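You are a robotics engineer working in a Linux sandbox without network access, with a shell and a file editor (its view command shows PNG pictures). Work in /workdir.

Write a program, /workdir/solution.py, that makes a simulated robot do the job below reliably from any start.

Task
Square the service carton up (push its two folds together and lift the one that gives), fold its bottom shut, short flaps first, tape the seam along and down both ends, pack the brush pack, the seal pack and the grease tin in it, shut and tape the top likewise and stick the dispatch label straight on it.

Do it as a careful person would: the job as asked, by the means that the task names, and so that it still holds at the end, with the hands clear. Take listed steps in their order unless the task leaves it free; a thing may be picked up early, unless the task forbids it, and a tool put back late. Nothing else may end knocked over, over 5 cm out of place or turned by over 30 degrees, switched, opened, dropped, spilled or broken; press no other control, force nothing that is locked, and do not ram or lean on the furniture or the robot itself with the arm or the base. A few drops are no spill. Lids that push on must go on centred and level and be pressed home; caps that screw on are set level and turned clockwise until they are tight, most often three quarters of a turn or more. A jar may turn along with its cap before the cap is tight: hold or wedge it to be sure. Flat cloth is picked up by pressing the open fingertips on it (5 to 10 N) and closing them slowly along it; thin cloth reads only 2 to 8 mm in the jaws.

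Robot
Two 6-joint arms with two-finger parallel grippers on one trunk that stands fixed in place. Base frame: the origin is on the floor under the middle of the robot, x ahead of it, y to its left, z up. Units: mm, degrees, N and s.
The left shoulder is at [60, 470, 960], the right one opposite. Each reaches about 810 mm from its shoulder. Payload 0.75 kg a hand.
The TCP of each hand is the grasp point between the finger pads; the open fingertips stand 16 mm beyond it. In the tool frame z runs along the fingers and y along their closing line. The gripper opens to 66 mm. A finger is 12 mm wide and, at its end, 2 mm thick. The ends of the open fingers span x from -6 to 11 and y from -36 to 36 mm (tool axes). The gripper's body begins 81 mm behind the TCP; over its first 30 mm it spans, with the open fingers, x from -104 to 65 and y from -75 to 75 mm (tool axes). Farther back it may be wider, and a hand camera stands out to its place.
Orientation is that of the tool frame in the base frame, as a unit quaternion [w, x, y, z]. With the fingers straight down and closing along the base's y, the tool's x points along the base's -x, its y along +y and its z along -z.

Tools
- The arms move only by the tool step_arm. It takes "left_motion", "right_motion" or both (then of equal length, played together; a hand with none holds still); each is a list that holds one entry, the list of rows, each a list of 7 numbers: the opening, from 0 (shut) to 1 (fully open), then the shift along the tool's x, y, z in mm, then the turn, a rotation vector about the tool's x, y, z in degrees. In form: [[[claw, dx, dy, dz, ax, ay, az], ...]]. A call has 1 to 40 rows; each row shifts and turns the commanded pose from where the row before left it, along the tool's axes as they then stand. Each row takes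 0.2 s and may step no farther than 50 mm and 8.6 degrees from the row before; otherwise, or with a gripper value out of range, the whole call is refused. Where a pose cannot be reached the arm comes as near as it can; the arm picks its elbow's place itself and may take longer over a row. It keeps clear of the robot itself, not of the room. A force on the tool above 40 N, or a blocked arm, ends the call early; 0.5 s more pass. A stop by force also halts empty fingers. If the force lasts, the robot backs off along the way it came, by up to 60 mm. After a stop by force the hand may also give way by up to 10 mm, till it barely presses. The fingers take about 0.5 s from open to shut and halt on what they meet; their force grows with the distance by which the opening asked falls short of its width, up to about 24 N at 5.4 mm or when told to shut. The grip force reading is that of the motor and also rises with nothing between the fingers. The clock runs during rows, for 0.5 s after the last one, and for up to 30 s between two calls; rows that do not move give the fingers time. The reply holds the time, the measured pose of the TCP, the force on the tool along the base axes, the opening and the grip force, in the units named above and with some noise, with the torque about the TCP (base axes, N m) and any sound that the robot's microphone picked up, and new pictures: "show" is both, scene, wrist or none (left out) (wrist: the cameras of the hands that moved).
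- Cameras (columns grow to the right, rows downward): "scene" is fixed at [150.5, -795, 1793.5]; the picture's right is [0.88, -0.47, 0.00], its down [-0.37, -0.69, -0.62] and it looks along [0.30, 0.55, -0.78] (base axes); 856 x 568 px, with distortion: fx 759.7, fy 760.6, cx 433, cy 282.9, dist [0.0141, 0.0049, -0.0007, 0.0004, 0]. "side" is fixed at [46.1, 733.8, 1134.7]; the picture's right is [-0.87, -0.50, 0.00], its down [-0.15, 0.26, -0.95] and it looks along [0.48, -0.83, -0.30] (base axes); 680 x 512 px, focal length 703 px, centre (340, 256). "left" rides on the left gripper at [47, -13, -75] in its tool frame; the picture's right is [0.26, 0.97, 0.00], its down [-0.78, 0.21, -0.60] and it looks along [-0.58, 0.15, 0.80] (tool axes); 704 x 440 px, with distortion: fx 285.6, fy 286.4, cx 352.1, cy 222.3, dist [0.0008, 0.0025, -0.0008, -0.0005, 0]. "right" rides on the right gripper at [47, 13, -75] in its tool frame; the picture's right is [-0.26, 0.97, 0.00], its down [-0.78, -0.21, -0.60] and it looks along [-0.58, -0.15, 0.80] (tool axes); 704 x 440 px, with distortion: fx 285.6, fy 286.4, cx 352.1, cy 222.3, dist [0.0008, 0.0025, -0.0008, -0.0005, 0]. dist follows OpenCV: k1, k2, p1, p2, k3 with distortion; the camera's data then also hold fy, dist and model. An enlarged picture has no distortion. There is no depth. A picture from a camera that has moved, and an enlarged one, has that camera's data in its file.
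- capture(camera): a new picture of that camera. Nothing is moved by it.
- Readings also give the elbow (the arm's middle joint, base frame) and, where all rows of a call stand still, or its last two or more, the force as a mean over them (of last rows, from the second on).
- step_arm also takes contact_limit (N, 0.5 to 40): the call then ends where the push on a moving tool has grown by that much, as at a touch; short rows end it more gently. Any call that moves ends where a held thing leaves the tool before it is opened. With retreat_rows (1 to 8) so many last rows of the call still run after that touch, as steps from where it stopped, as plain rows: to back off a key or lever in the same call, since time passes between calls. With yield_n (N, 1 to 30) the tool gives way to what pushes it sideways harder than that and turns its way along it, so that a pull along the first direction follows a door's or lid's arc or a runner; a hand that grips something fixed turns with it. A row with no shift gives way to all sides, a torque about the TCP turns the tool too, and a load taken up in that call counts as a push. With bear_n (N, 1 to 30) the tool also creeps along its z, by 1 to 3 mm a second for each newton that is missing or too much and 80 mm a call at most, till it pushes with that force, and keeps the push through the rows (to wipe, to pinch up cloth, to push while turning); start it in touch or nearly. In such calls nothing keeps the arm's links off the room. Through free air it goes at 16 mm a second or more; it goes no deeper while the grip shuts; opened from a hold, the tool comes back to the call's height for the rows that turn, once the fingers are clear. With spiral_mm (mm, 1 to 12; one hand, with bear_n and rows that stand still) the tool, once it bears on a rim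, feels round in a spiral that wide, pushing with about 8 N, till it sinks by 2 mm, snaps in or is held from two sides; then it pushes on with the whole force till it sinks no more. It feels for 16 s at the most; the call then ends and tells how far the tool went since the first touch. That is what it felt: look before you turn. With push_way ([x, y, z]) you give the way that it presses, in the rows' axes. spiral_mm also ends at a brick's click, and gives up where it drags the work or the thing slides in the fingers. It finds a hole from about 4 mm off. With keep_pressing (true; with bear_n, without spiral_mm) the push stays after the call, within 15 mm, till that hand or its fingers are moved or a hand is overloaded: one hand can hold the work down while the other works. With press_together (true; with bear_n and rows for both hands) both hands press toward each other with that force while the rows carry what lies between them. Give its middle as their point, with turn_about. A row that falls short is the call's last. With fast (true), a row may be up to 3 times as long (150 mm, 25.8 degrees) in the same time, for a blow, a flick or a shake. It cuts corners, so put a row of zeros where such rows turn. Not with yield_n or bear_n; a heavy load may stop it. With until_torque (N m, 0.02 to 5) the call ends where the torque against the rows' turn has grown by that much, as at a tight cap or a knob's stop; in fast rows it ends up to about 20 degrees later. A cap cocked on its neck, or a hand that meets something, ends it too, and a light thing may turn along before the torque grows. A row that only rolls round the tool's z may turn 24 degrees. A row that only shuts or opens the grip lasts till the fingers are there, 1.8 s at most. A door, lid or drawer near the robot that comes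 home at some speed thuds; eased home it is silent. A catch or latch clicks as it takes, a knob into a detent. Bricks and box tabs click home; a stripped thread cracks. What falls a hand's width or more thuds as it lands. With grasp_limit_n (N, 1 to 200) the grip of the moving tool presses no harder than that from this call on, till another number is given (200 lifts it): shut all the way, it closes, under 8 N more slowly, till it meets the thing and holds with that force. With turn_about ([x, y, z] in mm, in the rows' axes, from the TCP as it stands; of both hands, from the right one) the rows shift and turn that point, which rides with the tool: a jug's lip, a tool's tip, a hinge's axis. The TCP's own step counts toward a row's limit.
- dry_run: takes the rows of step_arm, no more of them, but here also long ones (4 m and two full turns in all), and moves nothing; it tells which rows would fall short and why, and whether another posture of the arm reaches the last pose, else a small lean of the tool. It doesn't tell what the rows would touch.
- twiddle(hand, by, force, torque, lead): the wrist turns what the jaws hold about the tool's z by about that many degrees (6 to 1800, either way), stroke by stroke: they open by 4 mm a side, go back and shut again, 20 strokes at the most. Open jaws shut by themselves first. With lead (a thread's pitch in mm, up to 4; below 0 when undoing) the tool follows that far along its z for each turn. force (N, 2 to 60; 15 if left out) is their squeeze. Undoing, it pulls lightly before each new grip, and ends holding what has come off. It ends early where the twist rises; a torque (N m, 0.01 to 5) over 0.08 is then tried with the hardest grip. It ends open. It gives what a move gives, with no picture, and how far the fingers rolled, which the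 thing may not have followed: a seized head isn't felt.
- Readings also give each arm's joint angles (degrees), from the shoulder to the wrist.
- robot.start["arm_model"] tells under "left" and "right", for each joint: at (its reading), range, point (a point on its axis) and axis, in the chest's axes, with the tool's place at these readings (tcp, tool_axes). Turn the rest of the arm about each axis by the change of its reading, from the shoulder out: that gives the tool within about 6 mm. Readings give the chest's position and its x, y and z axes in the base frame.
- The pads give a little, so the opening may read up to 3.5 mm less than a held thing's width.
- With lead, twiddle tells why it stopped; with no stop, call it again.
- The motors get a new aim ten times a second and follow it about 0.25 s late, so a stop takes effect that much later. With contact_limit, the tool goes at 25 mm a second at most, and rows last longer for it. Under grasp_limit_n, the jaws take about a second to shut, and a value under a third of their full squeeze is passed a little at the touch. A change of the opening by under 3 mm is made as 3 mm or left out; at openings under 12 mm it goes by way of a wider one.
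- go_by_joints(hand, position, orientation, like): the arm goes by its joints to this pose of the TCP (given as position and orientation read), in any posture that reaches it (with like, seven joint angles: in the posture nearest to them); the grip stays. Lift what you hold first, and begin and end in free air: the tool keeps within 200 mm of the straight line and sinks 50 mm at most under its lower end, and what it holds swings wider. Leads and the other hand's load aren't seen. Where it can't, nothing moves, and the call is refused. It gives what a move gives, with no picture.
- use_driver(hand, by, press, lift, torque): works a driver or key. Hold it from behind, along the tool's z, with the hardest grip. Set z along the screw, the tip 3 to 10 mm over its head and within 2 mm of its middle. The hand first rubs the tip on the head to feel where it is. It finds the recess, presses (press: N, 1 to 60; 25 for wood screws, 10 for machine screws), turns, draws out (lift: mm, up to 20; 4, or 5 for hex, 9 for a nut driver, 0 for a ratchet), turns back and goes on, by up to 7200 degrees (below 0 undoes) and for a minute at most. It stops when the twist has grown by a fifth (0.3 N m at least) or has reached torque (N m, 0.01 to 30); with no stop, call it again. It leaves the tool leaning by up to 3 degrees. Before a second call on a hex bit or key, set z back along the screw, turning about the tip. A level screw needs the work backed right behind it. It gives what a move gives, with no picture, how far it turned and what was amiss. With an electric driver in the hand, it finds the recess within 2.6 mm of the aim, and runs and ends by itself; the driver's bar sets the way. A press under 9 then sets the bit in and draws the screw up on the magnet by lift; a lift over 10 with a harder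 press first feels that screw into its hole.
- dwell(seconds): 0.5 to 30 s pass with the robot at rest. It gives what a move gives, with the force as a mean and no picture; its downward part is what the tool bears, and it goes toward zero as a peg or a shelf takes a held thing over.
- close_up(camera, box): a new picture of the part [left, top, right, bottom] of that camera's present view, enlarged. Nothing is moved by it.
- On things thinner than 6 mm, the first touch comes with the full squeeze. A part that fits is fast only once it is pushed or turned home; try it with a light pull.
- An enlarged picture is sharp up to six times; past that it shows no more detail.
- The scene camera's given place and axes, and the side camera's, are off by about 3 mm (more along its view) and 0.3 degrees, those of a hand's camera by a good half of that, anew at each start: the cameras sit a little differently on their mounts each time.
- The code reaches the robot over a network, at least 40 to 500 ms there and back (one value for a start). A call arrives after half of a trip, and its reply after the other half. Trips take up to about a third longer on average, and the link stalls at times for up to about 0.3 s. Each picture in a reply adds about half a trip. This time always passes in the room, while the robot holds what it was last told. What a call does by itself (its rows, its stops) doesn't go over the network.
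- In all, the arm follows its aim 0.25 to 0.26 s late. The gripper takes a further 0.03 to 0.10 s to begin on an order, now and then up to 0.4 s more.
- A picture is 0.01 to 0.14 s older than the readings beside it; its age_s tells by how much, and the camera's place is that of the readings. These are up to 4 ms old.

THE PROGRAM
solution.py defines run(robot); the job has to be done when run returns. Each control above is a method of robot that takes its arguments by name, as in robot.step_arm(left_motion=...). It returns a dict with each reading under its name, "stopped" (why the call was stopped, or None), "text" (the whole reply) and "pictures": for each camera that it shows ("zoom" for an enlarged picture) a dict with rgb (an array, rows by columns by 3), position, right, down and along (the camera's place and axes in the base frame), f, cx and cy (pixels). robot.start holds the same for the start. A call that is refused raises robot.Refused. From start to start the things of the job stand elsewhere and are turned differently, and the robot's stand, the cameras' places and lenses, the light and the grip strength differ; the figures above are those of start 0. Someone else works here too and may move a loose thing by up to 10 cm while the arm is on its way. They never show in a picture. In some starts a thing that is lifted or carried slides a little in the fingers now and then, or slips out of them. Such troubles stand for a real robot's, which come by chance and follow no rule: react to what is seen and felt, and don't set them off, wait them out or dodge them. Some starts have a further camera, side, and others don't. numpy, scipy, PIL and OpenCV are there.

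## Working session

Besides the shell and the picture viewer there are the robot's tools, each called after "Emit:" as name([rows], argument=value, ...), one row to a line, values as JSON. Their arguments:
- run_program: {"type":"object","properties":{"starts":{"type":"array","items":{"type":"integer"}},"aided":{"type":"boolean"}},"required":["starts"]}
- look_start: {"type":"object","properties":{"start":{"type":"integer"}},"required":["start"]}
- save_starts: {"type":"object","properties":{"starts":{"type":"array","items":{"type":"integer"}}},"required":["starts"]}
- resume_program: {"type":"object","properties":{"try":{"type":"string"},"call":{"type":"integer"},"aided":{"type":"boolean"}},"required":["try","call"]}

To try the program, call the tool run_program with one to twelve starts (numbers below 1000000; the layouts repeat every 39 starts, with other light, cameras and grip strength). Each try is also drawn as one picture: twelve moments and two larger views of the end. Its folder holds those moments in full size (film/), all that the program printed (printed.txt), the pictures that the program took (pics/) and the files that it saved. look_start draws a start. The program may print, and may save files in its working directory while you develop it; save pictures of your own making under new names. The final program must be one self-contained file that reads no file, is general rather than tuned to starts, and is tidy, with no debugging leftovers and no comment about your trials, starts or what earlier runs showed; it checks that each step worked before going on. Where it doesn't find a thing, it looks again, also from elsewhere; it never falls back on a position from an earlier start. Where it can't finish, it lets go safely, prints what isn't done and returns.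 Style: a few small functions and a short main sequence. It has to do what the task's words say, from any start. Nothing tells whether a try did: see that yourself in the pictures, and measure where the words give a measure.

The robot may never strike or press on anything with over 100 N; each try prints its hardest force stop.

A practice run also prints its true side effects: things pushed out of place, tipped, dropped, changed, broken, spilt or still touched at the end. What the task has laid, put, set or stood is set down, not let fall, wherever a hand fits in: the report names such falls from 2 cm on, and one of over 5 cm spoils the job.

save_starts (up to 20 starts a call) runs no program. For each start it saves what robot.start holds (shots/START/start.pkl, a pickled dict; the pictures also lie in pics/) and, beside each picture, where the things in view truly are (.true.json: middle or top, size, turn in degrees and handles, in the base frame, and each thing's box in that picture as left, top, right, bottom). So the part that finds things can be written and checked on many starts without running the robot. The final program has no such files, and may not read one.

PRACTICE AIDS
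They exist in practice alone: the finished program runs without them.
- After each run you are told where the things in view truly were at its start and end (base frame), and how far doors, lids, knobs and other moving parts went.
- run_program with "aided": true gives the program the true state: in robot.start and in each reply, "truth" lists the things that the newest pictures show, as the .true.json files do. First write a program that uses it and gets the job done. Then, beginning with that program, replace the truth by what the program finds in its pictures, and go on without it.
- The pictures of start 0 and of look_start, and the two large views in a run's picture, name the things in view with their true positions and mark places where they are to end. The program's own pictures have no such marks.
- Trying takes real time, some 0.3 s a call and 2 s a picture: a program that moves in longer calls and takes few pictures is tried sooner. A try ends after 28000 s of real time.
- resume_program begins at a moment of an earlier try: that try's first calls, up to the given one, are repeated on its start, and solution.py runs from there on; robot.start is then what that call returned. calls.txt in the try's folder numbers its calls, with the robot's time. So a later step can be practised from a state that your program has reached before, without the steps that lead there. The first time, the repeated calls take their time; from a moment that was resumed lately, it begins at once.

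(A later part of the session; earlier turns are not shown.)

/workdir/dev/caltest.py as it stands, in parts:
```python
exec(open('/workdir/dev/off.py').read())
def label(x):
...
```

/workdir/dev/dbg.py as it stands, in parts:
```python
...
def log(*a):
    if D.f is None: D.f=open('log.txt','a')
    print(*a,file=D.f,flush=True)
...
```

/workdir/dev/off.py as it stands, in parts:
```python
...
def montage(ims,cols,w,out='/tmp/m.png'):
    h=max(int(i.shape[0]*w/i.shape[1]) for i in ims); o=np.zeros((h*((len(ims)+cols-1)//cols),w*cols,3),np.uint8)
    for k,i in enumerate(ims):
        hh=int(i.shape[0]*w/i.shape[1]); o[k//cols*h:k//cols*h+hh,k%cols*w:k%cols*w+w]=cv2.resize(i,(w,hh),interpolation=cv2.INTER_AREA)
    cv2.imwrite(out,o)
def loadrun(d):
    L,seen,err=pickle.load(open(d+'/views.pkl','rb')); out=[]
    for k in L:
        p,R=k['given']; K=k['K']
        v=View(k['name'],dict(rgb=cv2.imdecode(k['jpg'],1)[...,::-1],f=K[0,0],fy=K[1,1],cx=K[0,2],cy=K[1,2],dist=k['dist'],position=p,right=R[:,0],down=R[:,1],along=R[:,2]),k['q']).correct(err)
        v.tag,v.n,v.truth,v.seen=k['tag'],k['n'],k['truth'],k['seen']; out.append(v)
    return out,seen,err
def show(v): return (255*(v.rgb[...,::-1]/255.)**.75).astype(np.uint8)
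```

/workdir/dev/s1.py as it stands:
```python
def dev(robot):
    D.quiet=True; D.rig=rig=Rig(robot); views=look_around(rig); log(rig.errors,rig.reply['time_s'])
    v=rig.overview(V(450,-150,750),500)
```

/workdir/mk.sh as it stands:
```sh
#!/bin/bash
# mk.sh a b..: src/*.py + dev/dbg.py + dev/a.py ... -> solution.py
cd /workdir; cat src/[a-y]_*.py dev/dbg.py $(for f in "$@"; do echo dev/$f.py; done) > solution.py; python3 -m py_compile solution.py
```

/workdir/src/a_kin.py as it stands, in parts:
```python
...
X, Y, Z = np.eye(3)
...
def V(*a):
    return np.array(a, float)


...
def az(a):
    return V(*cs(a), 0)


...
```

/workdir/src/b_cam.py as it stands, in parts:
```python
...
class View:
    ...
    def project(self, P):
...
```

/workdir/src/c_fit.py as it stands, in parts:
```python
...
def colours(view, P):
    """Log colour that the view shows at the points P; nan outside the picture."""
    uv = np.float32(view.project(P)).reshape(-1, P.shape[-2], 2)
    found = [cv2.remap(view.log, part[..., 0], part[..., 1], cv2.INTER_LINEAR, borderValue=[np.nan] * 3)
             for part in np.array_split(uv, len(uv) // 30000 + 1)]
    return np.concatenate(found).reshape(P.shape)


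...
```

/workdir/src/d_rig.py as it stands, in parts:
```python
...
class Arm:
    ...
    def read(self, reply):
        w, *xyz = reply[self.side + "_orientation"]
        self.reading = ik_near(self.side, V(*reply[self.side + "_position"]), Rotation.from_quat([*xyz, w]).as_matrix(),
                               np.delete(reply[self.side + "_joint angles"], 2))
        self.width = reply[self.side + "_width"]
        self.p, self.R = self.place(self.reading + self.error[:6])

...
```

Emit:
run_program(starts=[2,6,8,9,10,12,14,22,26,27,30,37], aided=true)

```text
start 2: the program ran to its end; ended at 132 s after 56 calls; force stops 0; side effects: none; picture: runs/062_start2/film.png
truly, at the start (base frame, mm): service carton middle [354.0, -275.0, 742.0], turned -97.0 degrees; brush pack middle [306.0, 189.0, 755.0], turned 71.0 degrees; service carton inside top [310.0, -270.0, 818.0], turned -97.0 degrees; seal pack middle [288.0, 50.0, 753.0], turned 180.0 degrees; grease tin middle [302.0, -99.0, 757.0], turned -169.0 degrees; dispatch label middle [502.0, 1.0, 815.0], turned -106.0 degrees; service carton back top flap middle [425.0, -435.0, 751.0], turned to 0.0 degrees (shut 90.0, open 0.0); service carton back wall middle [336.0, -424.0, 751.0], turned to 178.0 degrees (shut 90.0, open 0.0); service carton right top flap middle [417.0, -469.0, 744.0], turned to -0.0 degrees (shut 90.0, open 0.0); service carton right wall middle [332.0, -459.0, 744.0], turned to 2.0 degrees (shut 90.0, open 0.0); service carton front top flap middle [443.0, -286.0, 742.0], turned to 0.0 degrees (shut 90.0, open 0.0); service carton left top flap middle [443.0, -250.0, 748.0], turned to 0.0 degrees (shut 90.0, open 0.0); service carton left wall middle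 [359.0, -240.0, 748.0], turned to 2.0 degrees (shut 90.0, open 0.0); service carton back bottom flap middle [248.0, -413.0, 751.0], turned to 0.0 degrees (shut 90.0, open 0.0); service carton right bottom flap middle [248.0, -449.0, 744.0], turned to -0.0 degrees (shut 90.0, open 0.0); red tape gun middle [447.0, -612.0, 769.0], turned -12.0 degrees
truly, at the end (base frame, mm): service carton middle [354.0, -275.0, 742.0], turned -97.0 degrees; brush pack middle [306.0, 189.0, 755.0], turned 71.0 degrees; service carton inside top [310.0, -270.0, 818.0], turned -97.0 degrees; seal pack middle [288.0, 50.0, 753.0], turned 180.0 degrees; grease tin middle [302.0, -99.0, 757.0], turned -169.0 degrees; dispatch label middle [502.0, 1.0, 815.0], turned -106.0 degrees; service carton right bottom flap middle [248.0, -449.0, 744.0], turned to -0.0 degrees (shut 90.0, open 0.0); service carton back bottom flap middle [248.0, -413.0, 751.0], turned to 0.0 degrees (shut 90.0, open 0.0); service carton right wall middle [332.0, -459.0, 744.0], turned to 2.0 degrees (shut 90.0, open 0.0); service carton back wall middle [336.0, -424.0, 751.0], turned to 178.0 degrees (shut 90.0, open 0.0); red tape gun middle [447.0, -612.0, 769.0], turned -12.0 degrees; service carton right top flap middle [417.0, -469.0, 744.0], turned to -0.0 degrees (shut 90.0, open 0.0)
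truly, parts that move: service carton back top flap turns from 90 (shut) to 0 (open) degrees: 0 at the start, 0 to 0 on the way, 0 at the end; service carton back wall turns from 90 (shut) to 0 (open) degrees: 178 at the start, 178 to 178 on the way, 178 at the end; service carton right top flap turns from 90 (shut) to 0 (open) degrees: -0 at the start, -0 to -0 on the way, -0 at the end; service carton right wall turns from 90 (shut) to 0 (open) degrees: 2 at the start, 2 to 2 on the way, 2 at the end; service carton front top flap turns from 90 (shut) to 0 (open) degrees: 0 at the start, 0 to 0 on the way, 0 at the end; service carton left top flap turns from 90 (shut) to 0 (open) degrees: 0 at the start, 0 to 0 on the way, 0 at the end; service carton left wall turns from 90 (shut) to 0 (open) degrees: 2 at the start, 2 to 2 on the way, 2 at the end; service carton back bottom flap turns from 90 (shut) to 0 (open) degrees: 0 at the start, 0 to 0 on the way, 0 at the end

start 6: the program ran to its end; ended at 147 s after 56 calls; force stops 0; side effects: none; picture: runs/062_start6/film.png
truly, at the start (base frame, mm): service carton middle [426.0, -293.0, 742.0], turned -101.0 degrees; brush pack middle [390.0, 146.0, 755.0], turned 69.0 degrees; service carton inside top [383.0, -284.0, 818.0], turned -101.0 degrees; seal pack middle [292.0, -101.0, 753.0], turned 168.0 degrees; grease tin middle [292.0, 79.0, 757.0], turned -111.0 degrees; dispatch label middle [440.0, -50.0, 815.0], turned -90.0 degrees; service carton front bottom flap middle [339.0, -276.0, 742.0], turned to 0.0 degrees (shut 90.0, open 0.0); service carton left bottom flap middle [350.0, -242.0, 748.0], turned to 0.0 degrees (shut 90.0, open 0.0); service carton back bottom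 flap middle [311.0, -423.0, 751.0], turned to 0.0 degrees (shut 90.0, open 0.0); service carton left wall middle [433.0, -258.0, 748.0], turned to 2.0 degrees (shut 90.0, open 0.0); service carton back wall middle [398.0, -440.0, 751.0], turned to 178.0 degrees (shut 90.0, open 0.0); service carton right bottom flap middle [308.0, -458.0, 744.0], turned to -0.0 degrees (shut 90.0, open 0.0); service carton right wall middle [391.0, -474.0, 744.0], turned to 2.0 degrees (shut 90.0, open 0.0); service carton left top flap middle [516.0, -274.0, 748.0], turned to 0.0 degrees (shut 90.0, open 0.0); service carton front top flap middle [514.0, -309.0, 742.0], turned to 0.0 degrees (shut 90.0, open 0.0); service carton back top flap middle [485.0, -457.0, 751.0], turned to 0.0 degrees (shut 90.0, open 0.0)
truly, at the end (base frame, mm): service carton middle [426.0, -293.0, 742.0], turned -101.0 degrees; brush pack middle [390.0, 146.0, 755.0], turned 69.0 degrees; service carton inside top [383.0, -284.0, 818.0], turned -101.0 degrees; seal pack middle [292.0, -101.0, 753.0], turned 168.0 degrees; grease tin middle [292.0, 79.0, 757.0], turned -111.0 degrees; dispatch label middle [440.0, -50.0, 815.0], turned -90.0 degrees; red tape gun middle [384.0, -656.0, 769.0], turned 10.0 degrees; service carton right bottom flap middle [308.0, -458.0, 744.0], turned to -0.0 degrees (shut 90.0, open 0.0); service carton back bottom flap middle [311.0, -423.0, 751.0], turned to 0.0 degrees (shut 90.0, open 0.0); service carton right wall middle [391.0, -474.0, 744.0], turned to 2.0 degrees (shut 90.0, open 0.0); service carton back wall middle [398.0, -440.0, 751.0], turned to 178.0 degrees (shut 90.0, open 0.0)
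truly, parts that move: service carton front bottom flap turns from 90 (shut) to 0 (open) degrees: 0 at the start, 0 to 0 on the way, 0 at the end; service carton left bottom flap turns from 90 (shut) to 0 (open) degrees: 0 at the start, 0 to 0 on the way, 0 at the end; service carton back bottom flap turns from 90 (shut) to 0 (open) degrees: 0 at the start, 0 to 0 on the way, 0 at the end; service carton left wall turns from 90 (shut) to 0 (open) degrees: 2 at the start, 2 to 2 on the way, 2 at the end; service carton back wall turns from 90 (shut) to 0 (open) degrees: 178 at the start, 178 to 178 on the way, 178 at the end; service carton right bottom flap turns from 90 (shut) to 0 (open) degrees: -0 at the start, -0 to -0 on the way, -0 at the end; service carton right wall turns from 90 (shut) to 0 (open) degrees: 2 at the start, 2 to 2 on the way, 2 at the end; service carton left top flap turns from 90 (shut) to 0 (open) degrees: 0 at the start, 0 to 0 on the way, 0 at the end

start 8: the program ran to its end; ended at 152 s after 56 calls; force stops 0; side effects: none; picture: runs/062_start8/film.png
truly, at the start (base frame, mm): brush pack middle [385.0, -53.0, 755.0], turned -69.0 degrees; service carton inside top [509.0, -228.0, 818.0], turned -105.0 degrees; seal pack middle [403.0, 71.0, 753.0], turned -115.0 degrees; grease tin middle [517.0, 129.0, 757.0], turned 125.0 degrees; dispatch label middle [555.0, -30.0, 815.0], turned -84.0 degrees; service carton back bottom flap middle [427.0, -362.0, 751.0], turned to 0.0 degrees (shut 90.0, open 0.0); service carton back wall middle [513.0, -385.0, 751.0], turned to 178.0 degrees (shut 90.0, open 0.0); service carton right bottom flap middle [422.0, -397.0, 744.0], turned to -0.0 degrees (shut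 90.0, open 0.0); service carton right wall middle [504.0, -419.0, 744.0], turned to 2.0 degrees (shut 90.0, open 0.0); service carton back top flap middle [599.0, -408.0, 751.0], turned to 0.0 degrees (shut 90.0, open 0.0); label feeder middle [581.0, -28.0, 777.0], turned -84.0 degrees; service carton right top flap middle [586.0, -441.0, 744.0], turned to -0.0 degrees (shut 90.0, open 0.0); service carton front bottom flap middle [466.0, -217.0, 742.0], turned to 0.0 degrees (shut 90.0, open 0.0); service carton left bottom flap middle [479.0, -184.0, 748.0], turned to 0.0 degrees (shut 90.0, open 0.0); service carton left wall middle [561.0, -206.0, 748.0], turned to 2.0 degrees (shut 90.0, open 0.0); service carton front top flap middle [638.0, -263.0, 742.0], turned to 0.0 degrees (shut 90.0, open 0.0)
truly, at the end (base frame, mm): service carton middle [552.0, -240.0, 742.0], turned -105.0 degrees; brush pack middle [385.0, -53.0, 755.0], turned -69.0 degrees; service carton inside top [509.0, -228.0, 818.0], turned -105.0 degrees; seal pack middle [403.0, 71.0, 753.0], turned -115.0 degrees; grease tin middle [517.0, 129.0, 757.0], turned 125.0 degrees; dispatch label middle [555.0, -30.0, 815.0], turned -84.0 degrees
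truly, parts that move: service carton back bottom flap turns from 90 (shut) to 0 (open) degrees: 0 at the start, 0 to 0 on the way, 0 at the end; service carton back wall turns from 90 (shut) to 0 (open) degrees: 178 at the start, 178 to 178 on the way, 178 at the end; service carton right bottom flap turns from 90 (shut) to 0 (open) degrees: -0 at the start, -0 to -0 on the way, -0 at the end; service carton right wall turns from 90 (shut) to 0 (open) degrees: 2 at the start, 2 to 2 on the way, 2 at the end; service carton back top flap turns from 90 (shut) to 0 (open) degrees: 0 at the start, 0 to 0 on the way, 0 at the end; service carton right top flap turns from 90 (shut) to 0 (open) degrees: -0 at the start, -0 to -0 on the way, -0 at the end; service carton front bottom flap turns from 90 (shut) to 0 (open) degrees: 0 at the start, 0 to 0 on the way, 0 at the end; service carton left bottom flap turns from 90 (shut) to 0 (open) degrees: 0 at the start, 0 to 0 on the way, 0 at the end

start 9: the program ran to its end; ended at 139 s after 56 calls; force stops 0; side effects: none; picture: runs/062_start9/film.png
truly, at the start (base frame, mm): service carton middle [437.0, -236.0, 742.0], turned -63.0 degrees; brush pack middle [292.0, -99.0, 755.0], turned -89.0 degrees; service carton inside top [398.0, -257.0, 818.0], turned -63.0 degrees; seal pack middle [436.0, 50.0, 753.0], turned -124.0 degrees; grease tin middle [416.0, 160.0, 757.0], turned 142.0 degrees; dispatch label middle [545.0, -25.0, 815.0], turned -91.0 degrees; service carton left bottom flap middle [346.0, -244.0, 748.0], turned to 0.0 degrees (shut 90.0, open 0.0); service carton front bottom flap middle [358.0, -277.0, 742.0], turned to 0.0 degrees (shut 90.0, open 0.0); service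 carton left wall middle [421.0, -205.0, 748.0], turned to 2.0 degrees (shut 90.0, open 0.0); service carton back bottom flap middle [428.0, -410.0, 751.0], turned to 0.0 degrees (shut 90.0, open 0.0); service carton back wall middle [506.0, -369.0, 751.0], turned to 178.0 degrees (shut 90.0, open 0.0); service carton right bottom flap middle [447.0, -440.0, 744.0], turned to -0.0 degrees (shut 90.0, open 0.0); service carton left top flap middle [496.0, -166.0, 748.0], turned to 0.0 degrees (shut 90.0, open 0.0); service carton front top flap middle [516.0, -195.0, 742.0], turned to 0.0 degrees (shut 90.0, open 0.0); label feeder middle [571.0, -25.0, 777.0], turned -91.0 degrees; service carton right wall middle [523.0, -401.0, 744.0], turned to 2.0 degrees (shut 90.0, open 0.0)
truly, at the end (base frame, mm): service carton middle [437.0, -236.0, 742.0], turned -63.0 degrees; brush pack middle [292.0, -99.0, 755.0], turned -89.0 degrees; service carton inside top [398.0, -257.0, 818.0], turned -63.0 degrees; seal pack middle [436.0, 50.0, 753.0], turned -124.0 degrees; grease tin middle [416.0, 160.0, 757.0], turned 142.0 degrees; dispatch label middle [545.0, -25.0, 815.0], turned -91.0 degrees; red tape gun middle [450.0, -650.0, 769.0], turned -7.0 degrees
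truly, parts that move: service carton left bottom flap turns from 90 (shut) to 0 (open) degrees: 0 at the start, 0 to 0 on the way, 0 at the end; service carton front bottom flap turns from 90 (shut) to 0 (open) degrees: 0 at the start, 0 to 0 on the way, 0 at the end; service carton left wall turns from 90 (shut) to 0 (open) degrees: 2 at the start, 2 to 2 on the way, 2 at the end; service carton back bottom flap turns from 90 (shut) to 0 (open) degrees: 0 at the start, 0 to 0 on the way, 0 at the end; service carton back wall turns from 90 (shut) to 0 (open) degrees: 178 at the start, 178 to 178 on the way, 178 at the end; service carton right bottom flap turns from 90 (shut) to 0 (open) degrees: -0 at the start, -0 to -0 on the way, -0 at the end; service carton left top flap turns from 90 (shut) to 0 (open) degrees: 0 at the start, 0 to 0 on the way, 0 at the end; service carton front top flap turns from 90 (shut) to 0 (open) degrees: 0 at the start, 0 to 0 on the way, 0 at the end

start 10: the program ran to its end; ended at 147 s after 56 calls; force stops 0; side effects: none; picture: runs/062_start10/film.png
truly, at the start (base frame, mm): service carton middle [484.0, -246.0, 742.0], turned -96.0 degrees; brush pack middle [341.0, -29.0, 755.0], turned 4.0 degrees; service carton inside top [439.0, -241.0, 818.0], turned -96.0 degrees; seal pack middle [326.0, 68.0, 753.0], turned -7.0 degrees; grease tin middle [335.0, 145.0, 757.0], turned 80.0 degrees; dispatch label middle [472.0, 33.0, 815.0], turned -60.0 degrees; label feeder middle [495.0, 45.0, 777.0], turned -60.0 degrees; service carton front bottom flap middle [395.0, -236.0, 742.0], turned to 0.0 degrees (shut 90.0, open 0.0); service carton back bottom flap middle [378.0, -385.0, 751.0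], turned to 0.0 degrees (shut 90.0, open 0.0); service carton back wall middle [467.0, -395.0, 751.0], turned to 178.0 degrees (shut 90.0, open 0.0); service carton left bottom flap middle [403.0, -202.0, 748.0], turned to 0.0 degrees (shut 90.0, open 0.0); service carton left wall middle [488.0, -212.0, 748.0], turned to 2.0 degrees (shut 90.0, open 0.0); service carton right bottom flap middle [378.0, -421.0, 744.0], turned to -0.0 degrees (shut 90.0, open 0.0); service carton right wall middle [463.0, -431.0, 744.0], turned to 2.0 degrees (shut 90.0, open 0.0); service carton front top flap middle [572.0, -257.0, 742.0], turned to 0.0 degrees (shut 90.0, open 0.0); service carton back top flap middle [555.0, -405.0, 751.0], turned to 0.0 degrees (shut 90.0, open 0.0)
truly, at the end (base frame, mm): service carton middle [484.0, -246.0, 742.0], turned -96.0 degrees; brush pack middle [341.0, -29.0, 755.0], turned 4.0 degrees; service carton inside top [439.0, -241.0, 818.0], turned -96.0 degrees; seal pack middle [326.0, 68.0, 753.0], turned -7.0 degrees; grease tin middle [335.0, 145.0, 757.0], turned 80.0 degrees; dispatch label middle [472.0, 33.0, 815.0], turned -60.0 degrees; red tape gun middle [442.0, -649.0, 769.0], turned 9.0 degrees; service carton right bottom flap middle [378.0, -421.0, 744.0], turned to -0.0 degrees (shut 90.0, open 0.0)
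truly, parts that move: service carton front bottom flap turns from 90 (shut) to 0 (open) degrees: 0 at the start, 0 to 0 on the way, 0 at the end; service carton back bottom flap turns from 90 (shut) to 0 (open) degrees: 0 at the start, 0 to 0 on the way, 0 at the end; service carton back wall turns from 90 (shut) to 0 (open) degrees: 178 at the start, 178 to 178 on the way, 178 at the end; service carton left bottom flap turns from 90 (shut) to 0 (open) degrees: 0 at the start, 0 to 0 on the way, 0 at the end; service carton left wall turns from 90 (shut) to 0 (open) degrees: 2 at the start, 2 to 2 on the way, 2 at the end; service carton right bottom flap turns from 90 (shut) to 0 (open) degrees: -0 at the start, -0 to -0 on the way, -0 at the end; service carton right wall turns from 90 (shut) to 0 (open) degrees: 2 at the start, 2 to 2 on the way, 2 at the end; service carton front top flap turns from 90 (shut) to 0 (open) degrees: 0 at the start, 0 to 0 on the way, 0 at the end

start 12: the program ran to its end; ended at 148 s after 57 calls; force stops 0; side effects: none; picture: runs/062_start12/film.png
truly, at the start (base frame, mm): brush pack middle [336.0, 43.0, 755.0], turned 26.0 degrees; service carton inside top [445.0, -152.0, 818.0], turned -120.0 degrees; seal pack middle [483.0, 193.0, 753.0], turned 78.0 degrees; grease tin middle [386.0, 166.0, 757.0], turned -111.0 degrees; dispatch label middle [506.0, 33.0, 815.0], turned -60.0 degrees; service carton back bottom flap middle [331.0, -260.0, 751.0], turned to 0.0 degrees (shut 90.0, open 0.0); service carton front bottom flap middle [406.0, -130.0, 742.0], turned to 0.0 degrees (shut 90.0, open 0.0); service carton left bottom flap middle [427.0, -102.0, 748.0], turned to 0.0 degrees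 (shut 90.0, open 0.0); service carton right bottom flap middle [317.0, -292.0, 744.0], turned to -0.0 degrees (shut 90.0, open 0.0); service carton back wall middle [408.0, -304.0, 751.0], turned to 178.0 degrees (shut 90.0, open 0.0); service carton left wall middle [501.0, -144.0, 748.0], turned to 2.0 degrees (shut 90.0, open 0.0); service carton right wall middle [391.0, -335.0, 744.0], turned to 2.0 degrees (shut 90.0, open 0.0); service carton back top flap middle [485.0, -349.0, 751.0], turned to 0.0 degrees (shut 90.0, open 0.0); service carton front top flap middle [560.0, -219.0, 742.0], turned to 0.0 degrees (shut 90.0, open 0.0); service carton left top flap middle [574.0, -187.0, 748.0], turned to 0.0 degrees (shut 90.0, open 0.0); service carton right top flap middle [464.0, -377.0, 744.0], turned to -0.0 degrees (shut 90.0, open 0.0)
truly, at the end (base frame, mm): service carton middle [483.0, -174.0, 742.0], turned -120.0 degrees; brush pack middle [336.0, 43.0, 755.0], turned 26.0 degrees; service carton inside top [445.0, -152.0, 818.0], turned -120.0 degrees; seal pack middle [483.0, 193.0, 753.0], turned 78.0 degrees; grease tin middle [386.0, 166.0, 757.0], turned -111.0 degrees; dispatch label middle [506.0, 33.0, 815.0], turned -60.0 degrees
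truly, parts that move: service carton back bottom flap turns from 90 (shut) to 0 (open) degrees: 0 at the start, 0 to 0 on the way, 0 at the end; service carton front bottom flap turns from 90 (shut) to 0 (open) degrees: 0 at the start, 0 to 0 on the way, 0 at the end; service carton left bottom flap turns from 90 (shut) to 0 (open) degrees: 0 at the start, 0 to 0 on the way, 0 at the end; service carton right bottom flap turns from 90 (shut) to 0 (open) degrees: -0 at the start, -0 to -0 on the way, -0 at the end; service carton back wall turns from 90 (shut) to 0 (open) degrees: 178 at the start, 178 to 178 on the way, 178 at the end; service carton left wall turns from 90 (shut) to 0 (open) degrees: 2 at the start, 2 to 2 on the way, 2 at the end; service carton right wall turns from 90 (shut) to 0 (open) degrees: 2 at the start, 2 to 2 on the way, 2 at the end; service carton back top flap turns from 90 (shut) to 0 (open) degrees: 0 at the start, 0 to 0 on the way, 0 at the end

start 14: the program ran to its end; ended at 150 s after 55 calls; force stops 0; side effects: none; picture: runs/062_start14/film.png
truly, at the start (base frame, mm): brush pack middle [550.0, 151.0, 755.0], turned 87.0 degrees; service carton inside top [445.0, -225.0, 818.0], turned -90.0 degrees; seal pack middle [434.0, 122.0, 753.0], turned -134.0 degrees; grease tin middle [400.0, -35.0, 757.0], turned -47.0 degrees; dispatch label middle [540.0, 0.0, 815.0], turned -90.0 degrees; service carton back wall middle [490.0, -375.0, 751.0], turned to 178.0 degrees (shut 90.0, open 0.0); service carton back bottom flap middle [401.0, -375.0, 751.0], turned to 0.0 degrees (shut 90.0, open 0.0); service carton right wall middle [490.0, -410.0, 744.0], turned to 2.0 degrees (shut 90.0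, open 0.0); service carton right bottom flap middle [405.0, -410.0, 744.0], turned to -0.0 degrees (shut 90.0, open 0.0); service carton back top flap middle [579.0, -375.0, 751.0], turned to 0.0 degrees (shut 90.0, open 0.0); service carton right top flap middle [575.0, -410.0, 744.0], turned to -0.0 degrees (shut 90.0, open 0.0); service carton front bottom flap middle [401.0, -225.0, 742.0], turned to 0.0 degrees (shut 90.0, open 0.0); service carton left wall middle [490.0, -190.0, 748.0], turned to 2.0 degrees (shut 90.0, open 0.0); service carton left bottom flap middle [405.0, -190.0, 748.0], turned to 0.0 degrees (shut 90.0, open 0.0); service carton front top flap middle [579.0, -225.0, 742.0], turned to 0.0 degrees (shut 90.0, open 0.0); service carton left top flap middle [575.0, -190.0, 748.0], turned to 0.0 degrees (shut 90.0, open 0.0)
truly, at the end (base frame, mm): service carton middle [490.0, -225.0, 742.0], turned -90.0 degrees; brush pack middle [550.0, 151.0, 755.0], turned 87.0 degrees; service carton inside top [445.0, -225.0, 818.0], turned -90.0 degrees; seal pack middle [434.0, 122.0, 753.0], turned -134.0 degrees; grease tin middle [400.0, -35.0, 757.0], turned -47.0 degrees; dispatch label middle [540.0, 0.0, 815.0], turned -90.0 degrees
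truly, parts that move: service carton back wall turns from 90 (shut) to 0 (open) degrees: 178 at the start, 178 to 178 on the way, 178 at the end; service carton back bottom flap turns from 90 (shut) to 0 (open) degrees: 0 at the start, 0 to 0 on the way, 0 at the end; service carton right wall turns from 90 (shut) to 0 (open) degrees: 2 at the start, 2 to 2 on the way, 2 at the end; service carton right bottom flap turns from 90 (shut) to 0 (open) degrees: -0 at the start, -0 to -0 on the way, -0 at the end; service carton back top flap turns from 90 (shut) to 0 (open) degrees: 0 at the start, 0 to 0 on the way, 0 at the end; service carton right top flap turns from 90 (shut) to 0 (open) degrees: -0 at the start, -0 to -0 on the way, -0 at the end; service carton front bottom flap turns from 90 (shut) to 0 (open) degrees: 0 at the start, 0 to 0 on the way, 0 at the end; service carton left wall turns from 90 (shut) to 0 (open) degrees: 2 at the start, 2 to 2 on the way, 2 at the end

start 22: the program ran to its end; ended at 144 s after 56 calls; force stops 0; side effects: none; picture: runs/062_start22/film.png
truly, at the start (base frame, mm): service carton middle [433.0, -195.0, 742.0], turned -102.0 degrees; brush pack middle [377.0, 53.0, 755.0], turned -129.0 degrees; service carton inside top [390.0, -186.0, 818.0], turned -102.0 degrees; seal pack middle [319.0, 177.0, 753.0], turned 153.0 degrees; grease tin middle [470.0, 257.0, 757.0], turned 161.0 degrees; dispatch label middle [533.0, 20.0, 815.0], turned -94.0 degrees; service carton left wall middle [441.0, -161.0, 748.0], turned to 2.0 degrees (shut 90.0, open 0.0); service carton left bottom flap middle [358.0, -143.0, 748.0], turned to 0.0 degrees (shut 90.0, open 0.0); service carton front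 bottom flap middle [347.0, -176.0, 742.0], turned to 0.0 degrees (shut 90.0, open 0.0); service carton left top flap middle [524.0, -178.0, 748.0], turned to 0.0 degrees (shut 90.0, open 0.0); service carton front top flap middle [520.0, -213.0, 742.0], turned to 0.0 degrees (shut 90.0, open 0.0); service carton back wall middle [402.0, -342.0, 751.0], turned to 178.0 degrees (shut 90.0, open 0.0); service carton back bottom flap middle [315.0, -323.0, 751.0], turned to 0.0 degrees (shut 90.0, open 0.0); service carton back top flap middle [489.0, -360.0, 751.0], turned to 0.0 degrees (shut 90.0, open 0.0); service carton right wall middle [395.0, -376.0, 744.0], turned to 2.0 degrees (shut 90.0, open 0.0); service carton right bottom flap middle [312.0, -358.0, 744.0], turned to -0.0 degrees (shut 90.0, open 0.0)
truly, at the end (base frame, mm): service carton middle [433.0, -195.0, 742.0], turned -102.0 degrees; brush pack middle [377.0, 53.0, 755.0], turned -129.0 degrees; service carton inside top [390.0, -186.0, 818.0], turned -102.0 degrees; seal pack middle [319.0, 177.0, 753.0], turned 153.0 degrees; grease tin middle [470.0, 257.0, 757.0], turned 161.0 degrees; dispatch label middle [533.0, 20.0, 815.0], turned -94.0 degrees; red tape gun middle [448.0, -548.0, 769.0], turned 10.0 degrees; service carton right bottom flap middle [312.0, -358.0, 744.0], turned to -0.0 degrees (shut 90.0, open 0.0)
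truly, parts that move: service carton left wall turns from 90 (shut) to 0 (open) degrees: 2 at the start, 2 to 2 on the way, 2 at the end; service carton left bottom flap turns from 90 (shut) to 0 (open) degrees: 0 at the start, 0 to 0 on the way, 0 at the end; service carton front bottom flap turns from 90 (shut) to 0 (open) degrees: 0 at the start, 0 to 0 on the way, 0 at the end; service carton left top flap turns from 90 (shut) to 0 (open) degrees: 0 at the start, 0 to 0 on the way, 0 at the end; service carton front top flap turns from 90 (shut) to 0 (open) degrees: 0 at the start, 0 to 0 on the way, 0 at the end; service carton back wall turns from 90 (shut) to 0 (open) degrees: 178 at the start, 178 to 178 on the way, 178 at the end; service carton back bottom flap turns from 90 (shut) to 0 (open) degrees: 0 at the start, 0 to 0 on the way, 0 at the end; service carton back top flap turns from 90 (shut) to 0 (open) degrees: 0 at the start, 0 to 0 on the way, 0 at the end

start 26: the program ran to its end; ended at 134 s after 55 calls; force stops 0; side effects: none; picture: runs/062_start26/film.png
truly, at the start (base frame, mm): service carton middle [432.0, -187.0, 742.0], turned -95.0 degrees; brush pack middle [596.0, 182.0, 755.0], turned 134.0 degrees; service carton inside top [388.0, -183.0, 818.0], turned -95.0 degrees; seal pack middle [463.0, 134.0, 753.0], turned -48.0 degrees; grease tin middle [430.0, 17.0, 757.0], turned -18.0 degrees; dispatch label middle [601.0, 47.0, 815.0], turned -111.0 degrees; service carton back wall middle [419.0, -336.0, 751.0], turned to 178.0 degrees (shut 90.0, open 0.0); service carton back bottom flap middle [330.0, -328.0, 751.0], turned to 0.0 degrees (shut 90.0, open 0.0); service carton right wall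 middle [415.0, -371.0, 744.0], turned to 2.0 degrees (shut 90.0, open 0.0); service carton back top flap middle [507.0, -344.0, 751.0], turned to 0.0 degrees (shut 90.0, open 0.0); service carton right bottom flap middle [331.0, -363.0, 744.0], turned to -0.0 degrees (shut 90.0, open 0.0); service carton left wall middle [435.0, -152.0, 748.0], turned to 2.0 degrees (shut 90.0, open 0.0); service carton front bottom flap middle [344.0, -179.0, 742.0], turned to 0.0 degrees (shut 90.0, open 0.0); service carton right top flap middle [500.0, -379.0, 744.0], turned to -0.0 degrees (shut 90.0, open 0.0); service carton left bottom flap middle [351.0, -144.0, 748.0], turned to 0.0 degrees (shut 90.0, open 0.0); service carton front top flap middle [520.0, -195.0, 742.0], turned to 0.0 degrees (shut 90.0, open 0.0)
truly, at the end (base frame, mm): service carton middle [432.0, -187.0, 742.0], turned -95.0 degrees; brush pack middle [596.0, 182.0, 755.0], turned 134.0 degrees; service carton inside top [388.0, -183.0, 818.0], turned -95.0 degrees; seal pack middle [463.0, 134.0, 753.0], turned -48.0 degrees; grease tin middle [430.0, 17.0, 757.0], turned -18.0 degrees; dispatch label middle [601.0, 47.0, 815.0], turned -111.0 degrees
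truly, parts that move: service carton back wall turns from 90 (shut) to 0 (open) degrees: 178 at the start, 178 to 178 on the way, 178 at the end; service carton back bottom flap turns from 90 (shut) to 0 (open) degrees: 0 at the start, 0 to 0 on the way, 0 at the end; service carton right wall turns from 90 (shut) to 0 (open) degrees: 2 at the start, 2 to 2 on the way, 2 at the end; service carton back top flap turns from 90 (shut) to 0 (open) degrees: 0 at the start, 0 to 0 on the way, 0 at the end; service carton right bottom flap turns from 90 (shut) to 0 (open) degrees: -0 at the start, -0 to -0 on the way, -0 at the end; service carton left wall turns from 90 (shut) to 0 (open) degrees: 2 at the start, 2 to 2 on the way, 2 at the end; service carton front bottom flap turns from 90 (shut) to 0 (open) degrees: 0 at the start, 0 to 0 on the way, 0 at the end; service carton right top flap turns from 90 (shut) to 0 (open) degrees: -0 at the start, -0 to -0 on the way, -0 at the end

start 27: the program ran to its end; ended at 150 s after 56 calls; force stops 0; side effects: none; picture: runs/062_start27/film.png
truly, at the start (base frame, mm): service carton middle [460.0, -240.0, 742.0], turned -61.0 degrees; brush pack middle [408.0, -65.0, 755.0], turned -16.0 degrees; service carton inside top [421.0, -262.0, 818.0], turned -61.0 degrees; seal pack middle [373.0, 60.0, 753.0], turned 151.0 degrees; grease tin middle [398.0, 201.0, 757.0], turned 18.0 degrees; dispatch label middle [601.0, -40.0, 815.0], turned -86.0 degrees; service carton left bottom flap middle [369.0, -251.0, 748.0], turned to 0.0 degrees (shut 90.0, open 0.0); service carton front bottom flap middle [383.0, -283.0, 742.0], turned to 0.0 degrees (shut 90.0, open 0.0); service carton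 left wall middle [443.0, -209.0, 748.0], turned to 2.0 degrees (shut 90.0, open 0.0); service carton back bottom flap middle [455.0, -414.0, 751.0], turned to 0.0 degrees (shut 90.0, open 0.0); service carton left top flap middle [518.0, -168.0, 748.0], turned to 0.0 degrees (shut 90.0, open 0.0); service carton back wall middle [533.0, -371.0, 751.0], turned to 178.0 degrees (shut 90.0, open 0.0); service carton front top flap middle [538.0, -197.0, 742.0], turned to 0.0 degrees (shut 90.0, open 0.0); service carton right bottom flap middle [476.0, -443.0, 744.0], turned to -0.0 degrees (shut 90.0, open 0.0); service carton right wall middle [550.0, -402.0, 744.0], turned to 2.0 degrees (shut 90.0, open 0.0); service carton back top flap middle [611.0, -328.0, 751.0], turned to 0.0 degrees (shut 90.0, open 0.0)
truly, at the end (base frame, mm): service carton middle [460.0, -240.0, 742.0], turned -61.0 degrees; brush pack middle [408.0, -65.0, 755.0], turned -16.0 degrees; service carton inside top [421.0, -262.0, 818.0], turned -61.0 degrees; seal pack middle [373.0, 60.0, 753.0], turned 151.0 degrees; grease tin middle [398.0, 201.0, 757.0], turned 18.0 degrees; dispatch label middle [601.0, -40.0, 815.0], turned -86.0 degrees
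truly, parts that move: service carton left bottom flap turns from 90 (shut) to 0 (open) degrees: 0 at the start, 0 to 0 on the way, 0 at the end; service carton front bottom flap turns from 90 (shut) to 0 (open) degrees: 0 at the start, 0 to 0 on the way, 0 at the end; service carton left wall turns from 90 (shut) to 0 (open) degrees: 2 at the start, 2 to 2 on the way, 2 at the end; service carton back bottom flap turns from 90 (shut) to 0 (open) degrees: 0 at the start, 0 to 0 on the way, 0 at the end; service carton left top flap turns from 90 (shut) to 0 (open) degrees: 0 at the start, 0 to 0 on the way, 0 at the end; service carton back wall turns from 90 (shut) to 0 (open) degrees: 178 at the start, 178 to 178 on the way, 178 at the end; service carton front top flap turns from 90 (shut) to 0 (open) degrees: 0 at the start, 0 to 0 on the way, 0 at the end; service carton right bottom flap turns from 90 (shut) to 0 (open) degrees: -0 at the start, -0 to -0 on the way, -0 at the end

start 30: the program ran to its end; ended at 137 s after 57 calls; force stops 0; side effects: none; picture: runs/062_start30/film.png
truly, at the start (base frame, mm): brush pack middle [454.0, 67.0, 755.0], turned 150.0 degrees; service carton inside top [460.0, -152.0, 818.0], turned -107.0 degrees; seal pack middle [477.0, 187.0, 753.0], turned 5.0 degrees; grease tin middle [456.0, 291.0, 757.0], turned 162.0 degrees; dispatch label middle [582.0, 97.0, 815.0], turned -94.0 degrees; service carton back bottom flap middle [373.0, -282.0, 751.0], turned to 0.0 degrees (shut 90.0, open 0.0); service carton front bottom flap middle [418.0, -139.0, 742.0], turned to 0.0 degrees (shut 90.0, open 0.0); label feeder middle [608.0, 95.0, 777.0], turned -94.0 degrees; service carton left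 bottom flap middle [432.0, -107.0, 748.0], turned to 0.0 degrees (shut 90.0, open 0.0); service carton right bottom flap middle [367.0, -317.0, 744.0], turned to -0.0 degrees (shut 90.0, open 0.0); service carton back wall middle [458.0, -308.0, 751.0], turned to 178.0 degrees (shut 90.0, open 0.0); service carton left wall middle [513.0, -132.0, 748.0], turned to 2.0 degrees (shut 90.0, open 0.0); service carton right wall middle [448.0, -342.0, 744.0], turned to 2.0 degrees (shut 90.0, open 0.0); service carton back top flap middle [543.0, -335.0, 751.0], turned to 0.0 degrees (shut 90.0, open 0.0); service carton front top flap middle [587.0, -191.0, 742.0], turned to 0.0 degrees (shut 90.0, open 0.0); service carton left top flap middle [594.0, -157.0, 748.0], turned to 0.0 degrees (shut 90.0, open 0.0)
truly, at the end (base frame, mm): service carton middle [503.0, -165.0, 742.0], turned -107.0 degrees; brush pack middle [454.0, 67.0, 755.0], turned 150.0 degrees; service carton inside top [460.0, -152.0, 818.0], turned -107.0 degrees; seal pack middle [477.0, 187.0, 753.0], turned 5.0 degrees; grease tin middle [456.0, 291.0, 757.0], turned 162.0 degrees; dispatch label middle [582.0, 97.0, 815.0], turned -94.0 degrees
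truly, parts that move: service carton back bottom flap turns from 90 (shut) to 0 (open) degrees: 0 at the start, 0 to 0 on the way, 0 at the end; service carton front bottom flap turns from 90 (shut) to 0 (open) degrees: 0 at the start, 0 to 0 on the way, 0 at the end; service carton left bottom flap turns from 90 (shut) to 0 (open) degrees: 0 at the start, 0 to 0 on the way, 0 at the end; service carton right bottom flap turns from 90 (shut) to 0 (open) degrees: -0 at the start, -0 to -0 on the way, -0 at the end; service carton back wall turns from 90 (shut) to 0 (open) degrees: 178 at the start, 178 to 178 on the way, 178 at the end; service carton left wall turns from 90 (shut) to 0 (open) degrees: 2 at the start, 2 to 2 on the way, 2 at the end; service carton right wall turns from 90 (shut) to 0 (open) degrees: 2 at the start, 2 to 2 on the way, 2 at the end; service carton back top flap turns from 90 (shut) to 0 (open) degrees: 0 at the start, 0 to 0 on the way, 0 at the end

start 37: the program ran to its end; ended at 140 s after 56 calls; force stops 0; side effects: none; picture: runs/062_start37/film.png
truly, at the start (base frame, mm): service carton middle [402.0, -241.0, 742.0], turned -102.0 degrees; brush pack middle [336.0, -70.0, 755.0], turned -12.0 degrees; service carton inside top [358.0, -232.0, 818.0], turned -102.0 degrees; seal pack middle [316.0, 51.0, 753.0], turned 14.0 degrees; grease tin middle [402.0, 195.0, 757.0], turned -55.0 degrees; dispatch label middle [451.0, 47.0, 815.0], turned -78.0 degrees; service carton left bottom flap middle [326.0, -189.0, 748.0], turned to 0.0 degrees (shut 90.0, open 0.0); service carton front bottom flap middle [315.0, -222.0, 742.0], turned to 0.0 degrees (shut 90.0, open 0.0); service carton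 left wall middle [409.0, -207.0, 748.0], turned to 2.0 degrees (shut 90.0, open 0.0); service carton back bottom flap middle [283.0, -369.0, 751.0], turned to 0.0 degrees (shut 90.0, open 0.0); service carton back wall middle [370.0, -388.0, 751.0], turned to 178.0 degrees (shut 90.0, open 0.0); service carton right bottom flap middle [279.0, -404.0, 744.0], turned to -0.0 degrees (shut 90.0, open 0.0); label feeder middle [476.0, 53.0, 777.0], turned -78.0 degrees; service carton left top flap middle [492.0, -225.0, 748.0], turned to 0.0 degrees (shut 90.0, open 0.0); service carton front top flap middle [488.0, -260.0, 742.0], turned to 0.0 degrees (shut 90.0, open 0.0); service carton right wall middle [362.0, -422.0, 744.0], turned to 2.0 degrees (shut 90.0, open 0.0)
truly, at the end (base frame, mm): service carton middle [402.0, -241.0, 742.0], turned -102.0 degrees; brush pack middle [336.0, -70.0, 755.0], turned -12.0 degrees; service carton inside top [358.0, -232.0, 818.0], turned -102.0 degrees; seal pack middle [316.0, 51.0, 753.0], turned 14.0 degrees; grease tin middle [402.0, 195.0, 757.0], turned -55.0 degrees; dispatch label middle [451.0, 47.0, 815.0], turned -78.0 degrees; service carton right bottom flap middle [279.0, -404.0, 744.0], turned to -0.0 degrees (shut 90.0, open 0.0); service carton back bottom flap middle [283.0, -369.0, 751.0], turned to 0.0 degrees (shut 90.0, open 0.0); service carton right wall middle [362.0, -422.0, 744.0], turned to 2.0 degrees (shut 90.0, open 0.0)
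truly, parts that move: service carton left bottom flap turns from 90 (shut) to 0 (open) degrees: 0 at the start, 0 to 0 on the way, 0 at the end; service carton front bottom flap turns from 90 (shut) to 0 (open) degrees: 0 at the start, 0 to 0 on the way, 0 at the end; service carton left wall turns from 90 (shut) to 0 (open) degrees: 2 at the start, 2 to 2 on the way, 2 at the end; service carton back bottom flap turns from 90 (shut) to 0 (open) degrees: 0 at the start, 0 to 0 on the way, 0 at the end; service carton back wall turns from 90 (shut) to 0 (open) degrees: 178 at the start, 178 to 178 on the way, 178 at the end; service carton right bottom flap turns from 90 (shut) to 0 (open) degrees: -0 at the start, -0 to -0 on the way, -0 at the end; service carton left top flap turns from 90 (shut) to 0 (open) degrees: 0 at the start, 0 to 0 on the way, 0 at the end; service carton front top flap turns from 90 (shut) to 0 (open) degrees: 0 at the start, 0 to 0 on the way, 0 at the end
```

```bash
cd /workdir
cat > /tmp/t3.py <<'E'
exec(open('/workdir/dev/off.py').read())
ims=[]
for s in (2,6,8,9,10,12,14,22,26,27,30,37):
    vs,seen,e=loadrun(f'/workdir/runs/062_start{s}')
    xs,ys=np.meshgrid(np.arange(950,150,-3.),np.arange(450,-900,-3.),indexing='ij'); P=np.stack([xs,ys,0*xs+742],-1)
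    C=[]
    for v in vs[:17]:
        c=colours(v,P); c[((P-v.p)@v.R[:,2]<30)]=np.nan; c[np.nan_to_num(c).max(-1)<np.log(12+45)]=np.nan; C.append(c)
    m=np.nanmedian(C,0); im=np.nan_to_num(np.exp(m)-12).clip(0,255).astype(np.uint8)[...,::-1].copy()
    for x in range(200,950,100):
        for y in range(-800,450,100): cv2.circle(im,((450-y)//3,(950-x)//3),1,(255,0,0) if y else (0,0,255),-1)
    cv2.putText(im,str(s),(4,14),0,.5,(0,255,0)); ims.append(im)
montage(ims,3,450)
E
python3 /tmp/t3.py 2>&1 | grep -v Warn | head
```

```text
  m=np.nanmedian(C,0); im=np.nan_to_num(np.exp(m)-12).clip(0,255).astype(np.uint8)[...,::-1].copy()
```

View /tmp/m.png

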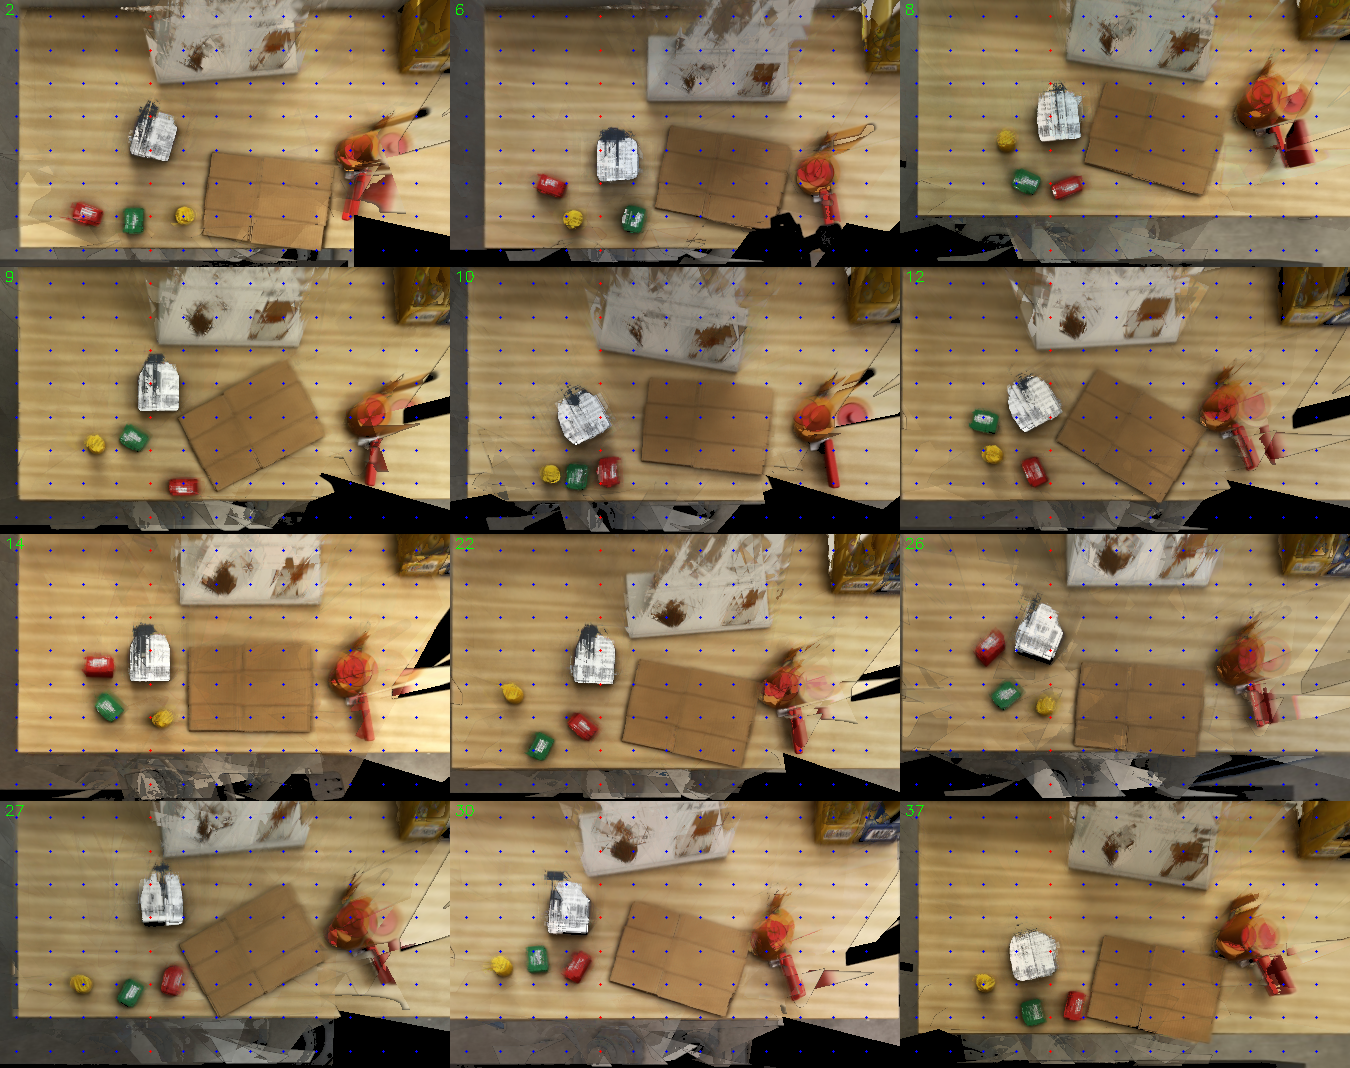

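```bash
cd /workdir; cat > /tmp/t4.py <<'E'
exec(open('/workdir/dev/off.py').read())
import warnings; warnings.simplefilter('ignore'); np.set_printoptions(precision=2)
S={}; ims=[]
for s in (2,6,8,9,10,12,14,22,26,27,30,37):
    vs,seen,e=loadrun(f'/workdir/runs/062_start{s}')
    xs,ys=np.meshgrid(np.arange(700,320,-6.),np.arange(330,-700,-6.),indexing='ij'); P=np.stack([xs,ys,0*xs+742],-1); tone={}
    for n in('scene','left','right'):
        c=np.concatenate([colours(v,P).reshape(-1,3) for v in vs if v.name==n]); c=c[np.isfinite(c[:,0])]; c=c[c[:,0]-c[:,2]>.25]; c=c[c[:,1]>np.percentile(c[:,1],50)]; tone[n]=np.median(c,0)
    print(s,*[np.exp(t).round()-12 for t in tone.values()])
    def pts(t,l,z): a=az(t['yaw']); return np.array([[V(*t['centre'][:2],z)+i*a+j*np.cross(Z,a) for i,j in l]])
    for k,l,z in(('brush pack',[(35,0),(-35,0),(0,19)],770),('seal pack',[(31,0),(-31,0),(0,23)],766),('grease tin',[(20,0),(-20,0),(0,20)],774),('dispatch label',[(30,30),(-33,20)],815),('carton',[(0,0),(100,30),(200,80)],748),('red tape gun',[(-100,-17),(-130,-17)],782),('red tape gun ',[(35,54),(82,7)],793)):
        if k.strip() in seen:
            for n in tone:
                c=np.array([colours(v,pts(seen[k.strip()],l,z))[0]-tone[n] for v in vs if v.name==n]).reshape(-1,3); c=c[c.max(1)>-1]
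                if len(c): c=np.nanmedian(c,0); S.setdefault(k,[]).append((c[0]-c[1],c[1]-c[2],c.max()))
    if s in(6,10,14,22):
        t=seen['red tape gun'] if 'red tape gun' in seen else None
        for v in (vs[9],vs[0]):
            u=v.project(V(*t['centre'])) if t else V(350,200); r=170 if v.name!='scene' else 110
            ims.append(cv2.resize(cv2.getRectSubPix(show(v),(2*r,2*r),tuple(map(float,u))),(380,380),interpolation=cv2.INTER_CUBIC))
for k,c in S.items(): print(k,len(c),*np.nanpercentile(c,[5,50,95],axis=0))
montage(ims,4,380)
E
python3 /tmp/t4.py
```

```text
2 [218. 189. 129.] [175. 151. 106.] [186. 155. 103.]
6 [167. 134.  91.] [167. 146. 107.] [167. 142.  99.]
8 [177. 150. 103.] [148. 133.  91.] [158. 125.  78.]
9 [173. 143.  90.] [180. 154. 101.] [158. 133.  85.]
10 [162. 137.  93.] [158. 135.  95.] [160. 130.  88.]
12 [175. 143.  93.] [151. 126.  82.] [144. 119.  80.]
14 [196. 155.  95.] [201. 165. 107.] [167. 134.  84.]
22 [183. 146.  93.] [179. 149. 100.] [167. 138.  91.]
26 [129. 109.  77.] [185. 154. 106.] [147. 124.  88.]
27 [151. 127.  85.] [155. 136.  96.] [139. 117.  78.]
30 [178. 146. 100.] [189. 162. 116.] [181. 147. 103.]
37 [157. 132.  84.] [164. 136.  85.] [172. 137.  85.]
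brush pack 35 [ 0.85 -0.3  -0.3 ] [ 1.12 -0.24 -0.13] [ 1.26 -0.14 -0.05]
seal pack 35 [-1.14  0.08 -0.67] [-0.89  0.15 -0.46] [-0.64  0.23 -0.33]
grease tin 36 [-0.05  0.29 -0.13] [0.   0.8  0.18] [0.05 1.03 0.28]
dispatch label 36 [-0.19 -0.37  0.61] [-0.17 -0.34  0.75] [-0.14 -0.3   0.87]
carton 36 [ 0.08  0.07 -0.41] [ 0.1   0.09 -0.19] [ 0.13  0.14 -0.11]
red tape gun 22 [ 0.34 -0.28 -0.53] [ 0.81 -0.25  0.09] [ 1.05 -0.19  0.24]
red tape gun  36 [ 0.08 -0.01  0.02] [0.24 0.34 0.11] [0.31 0.59 0.19]
```

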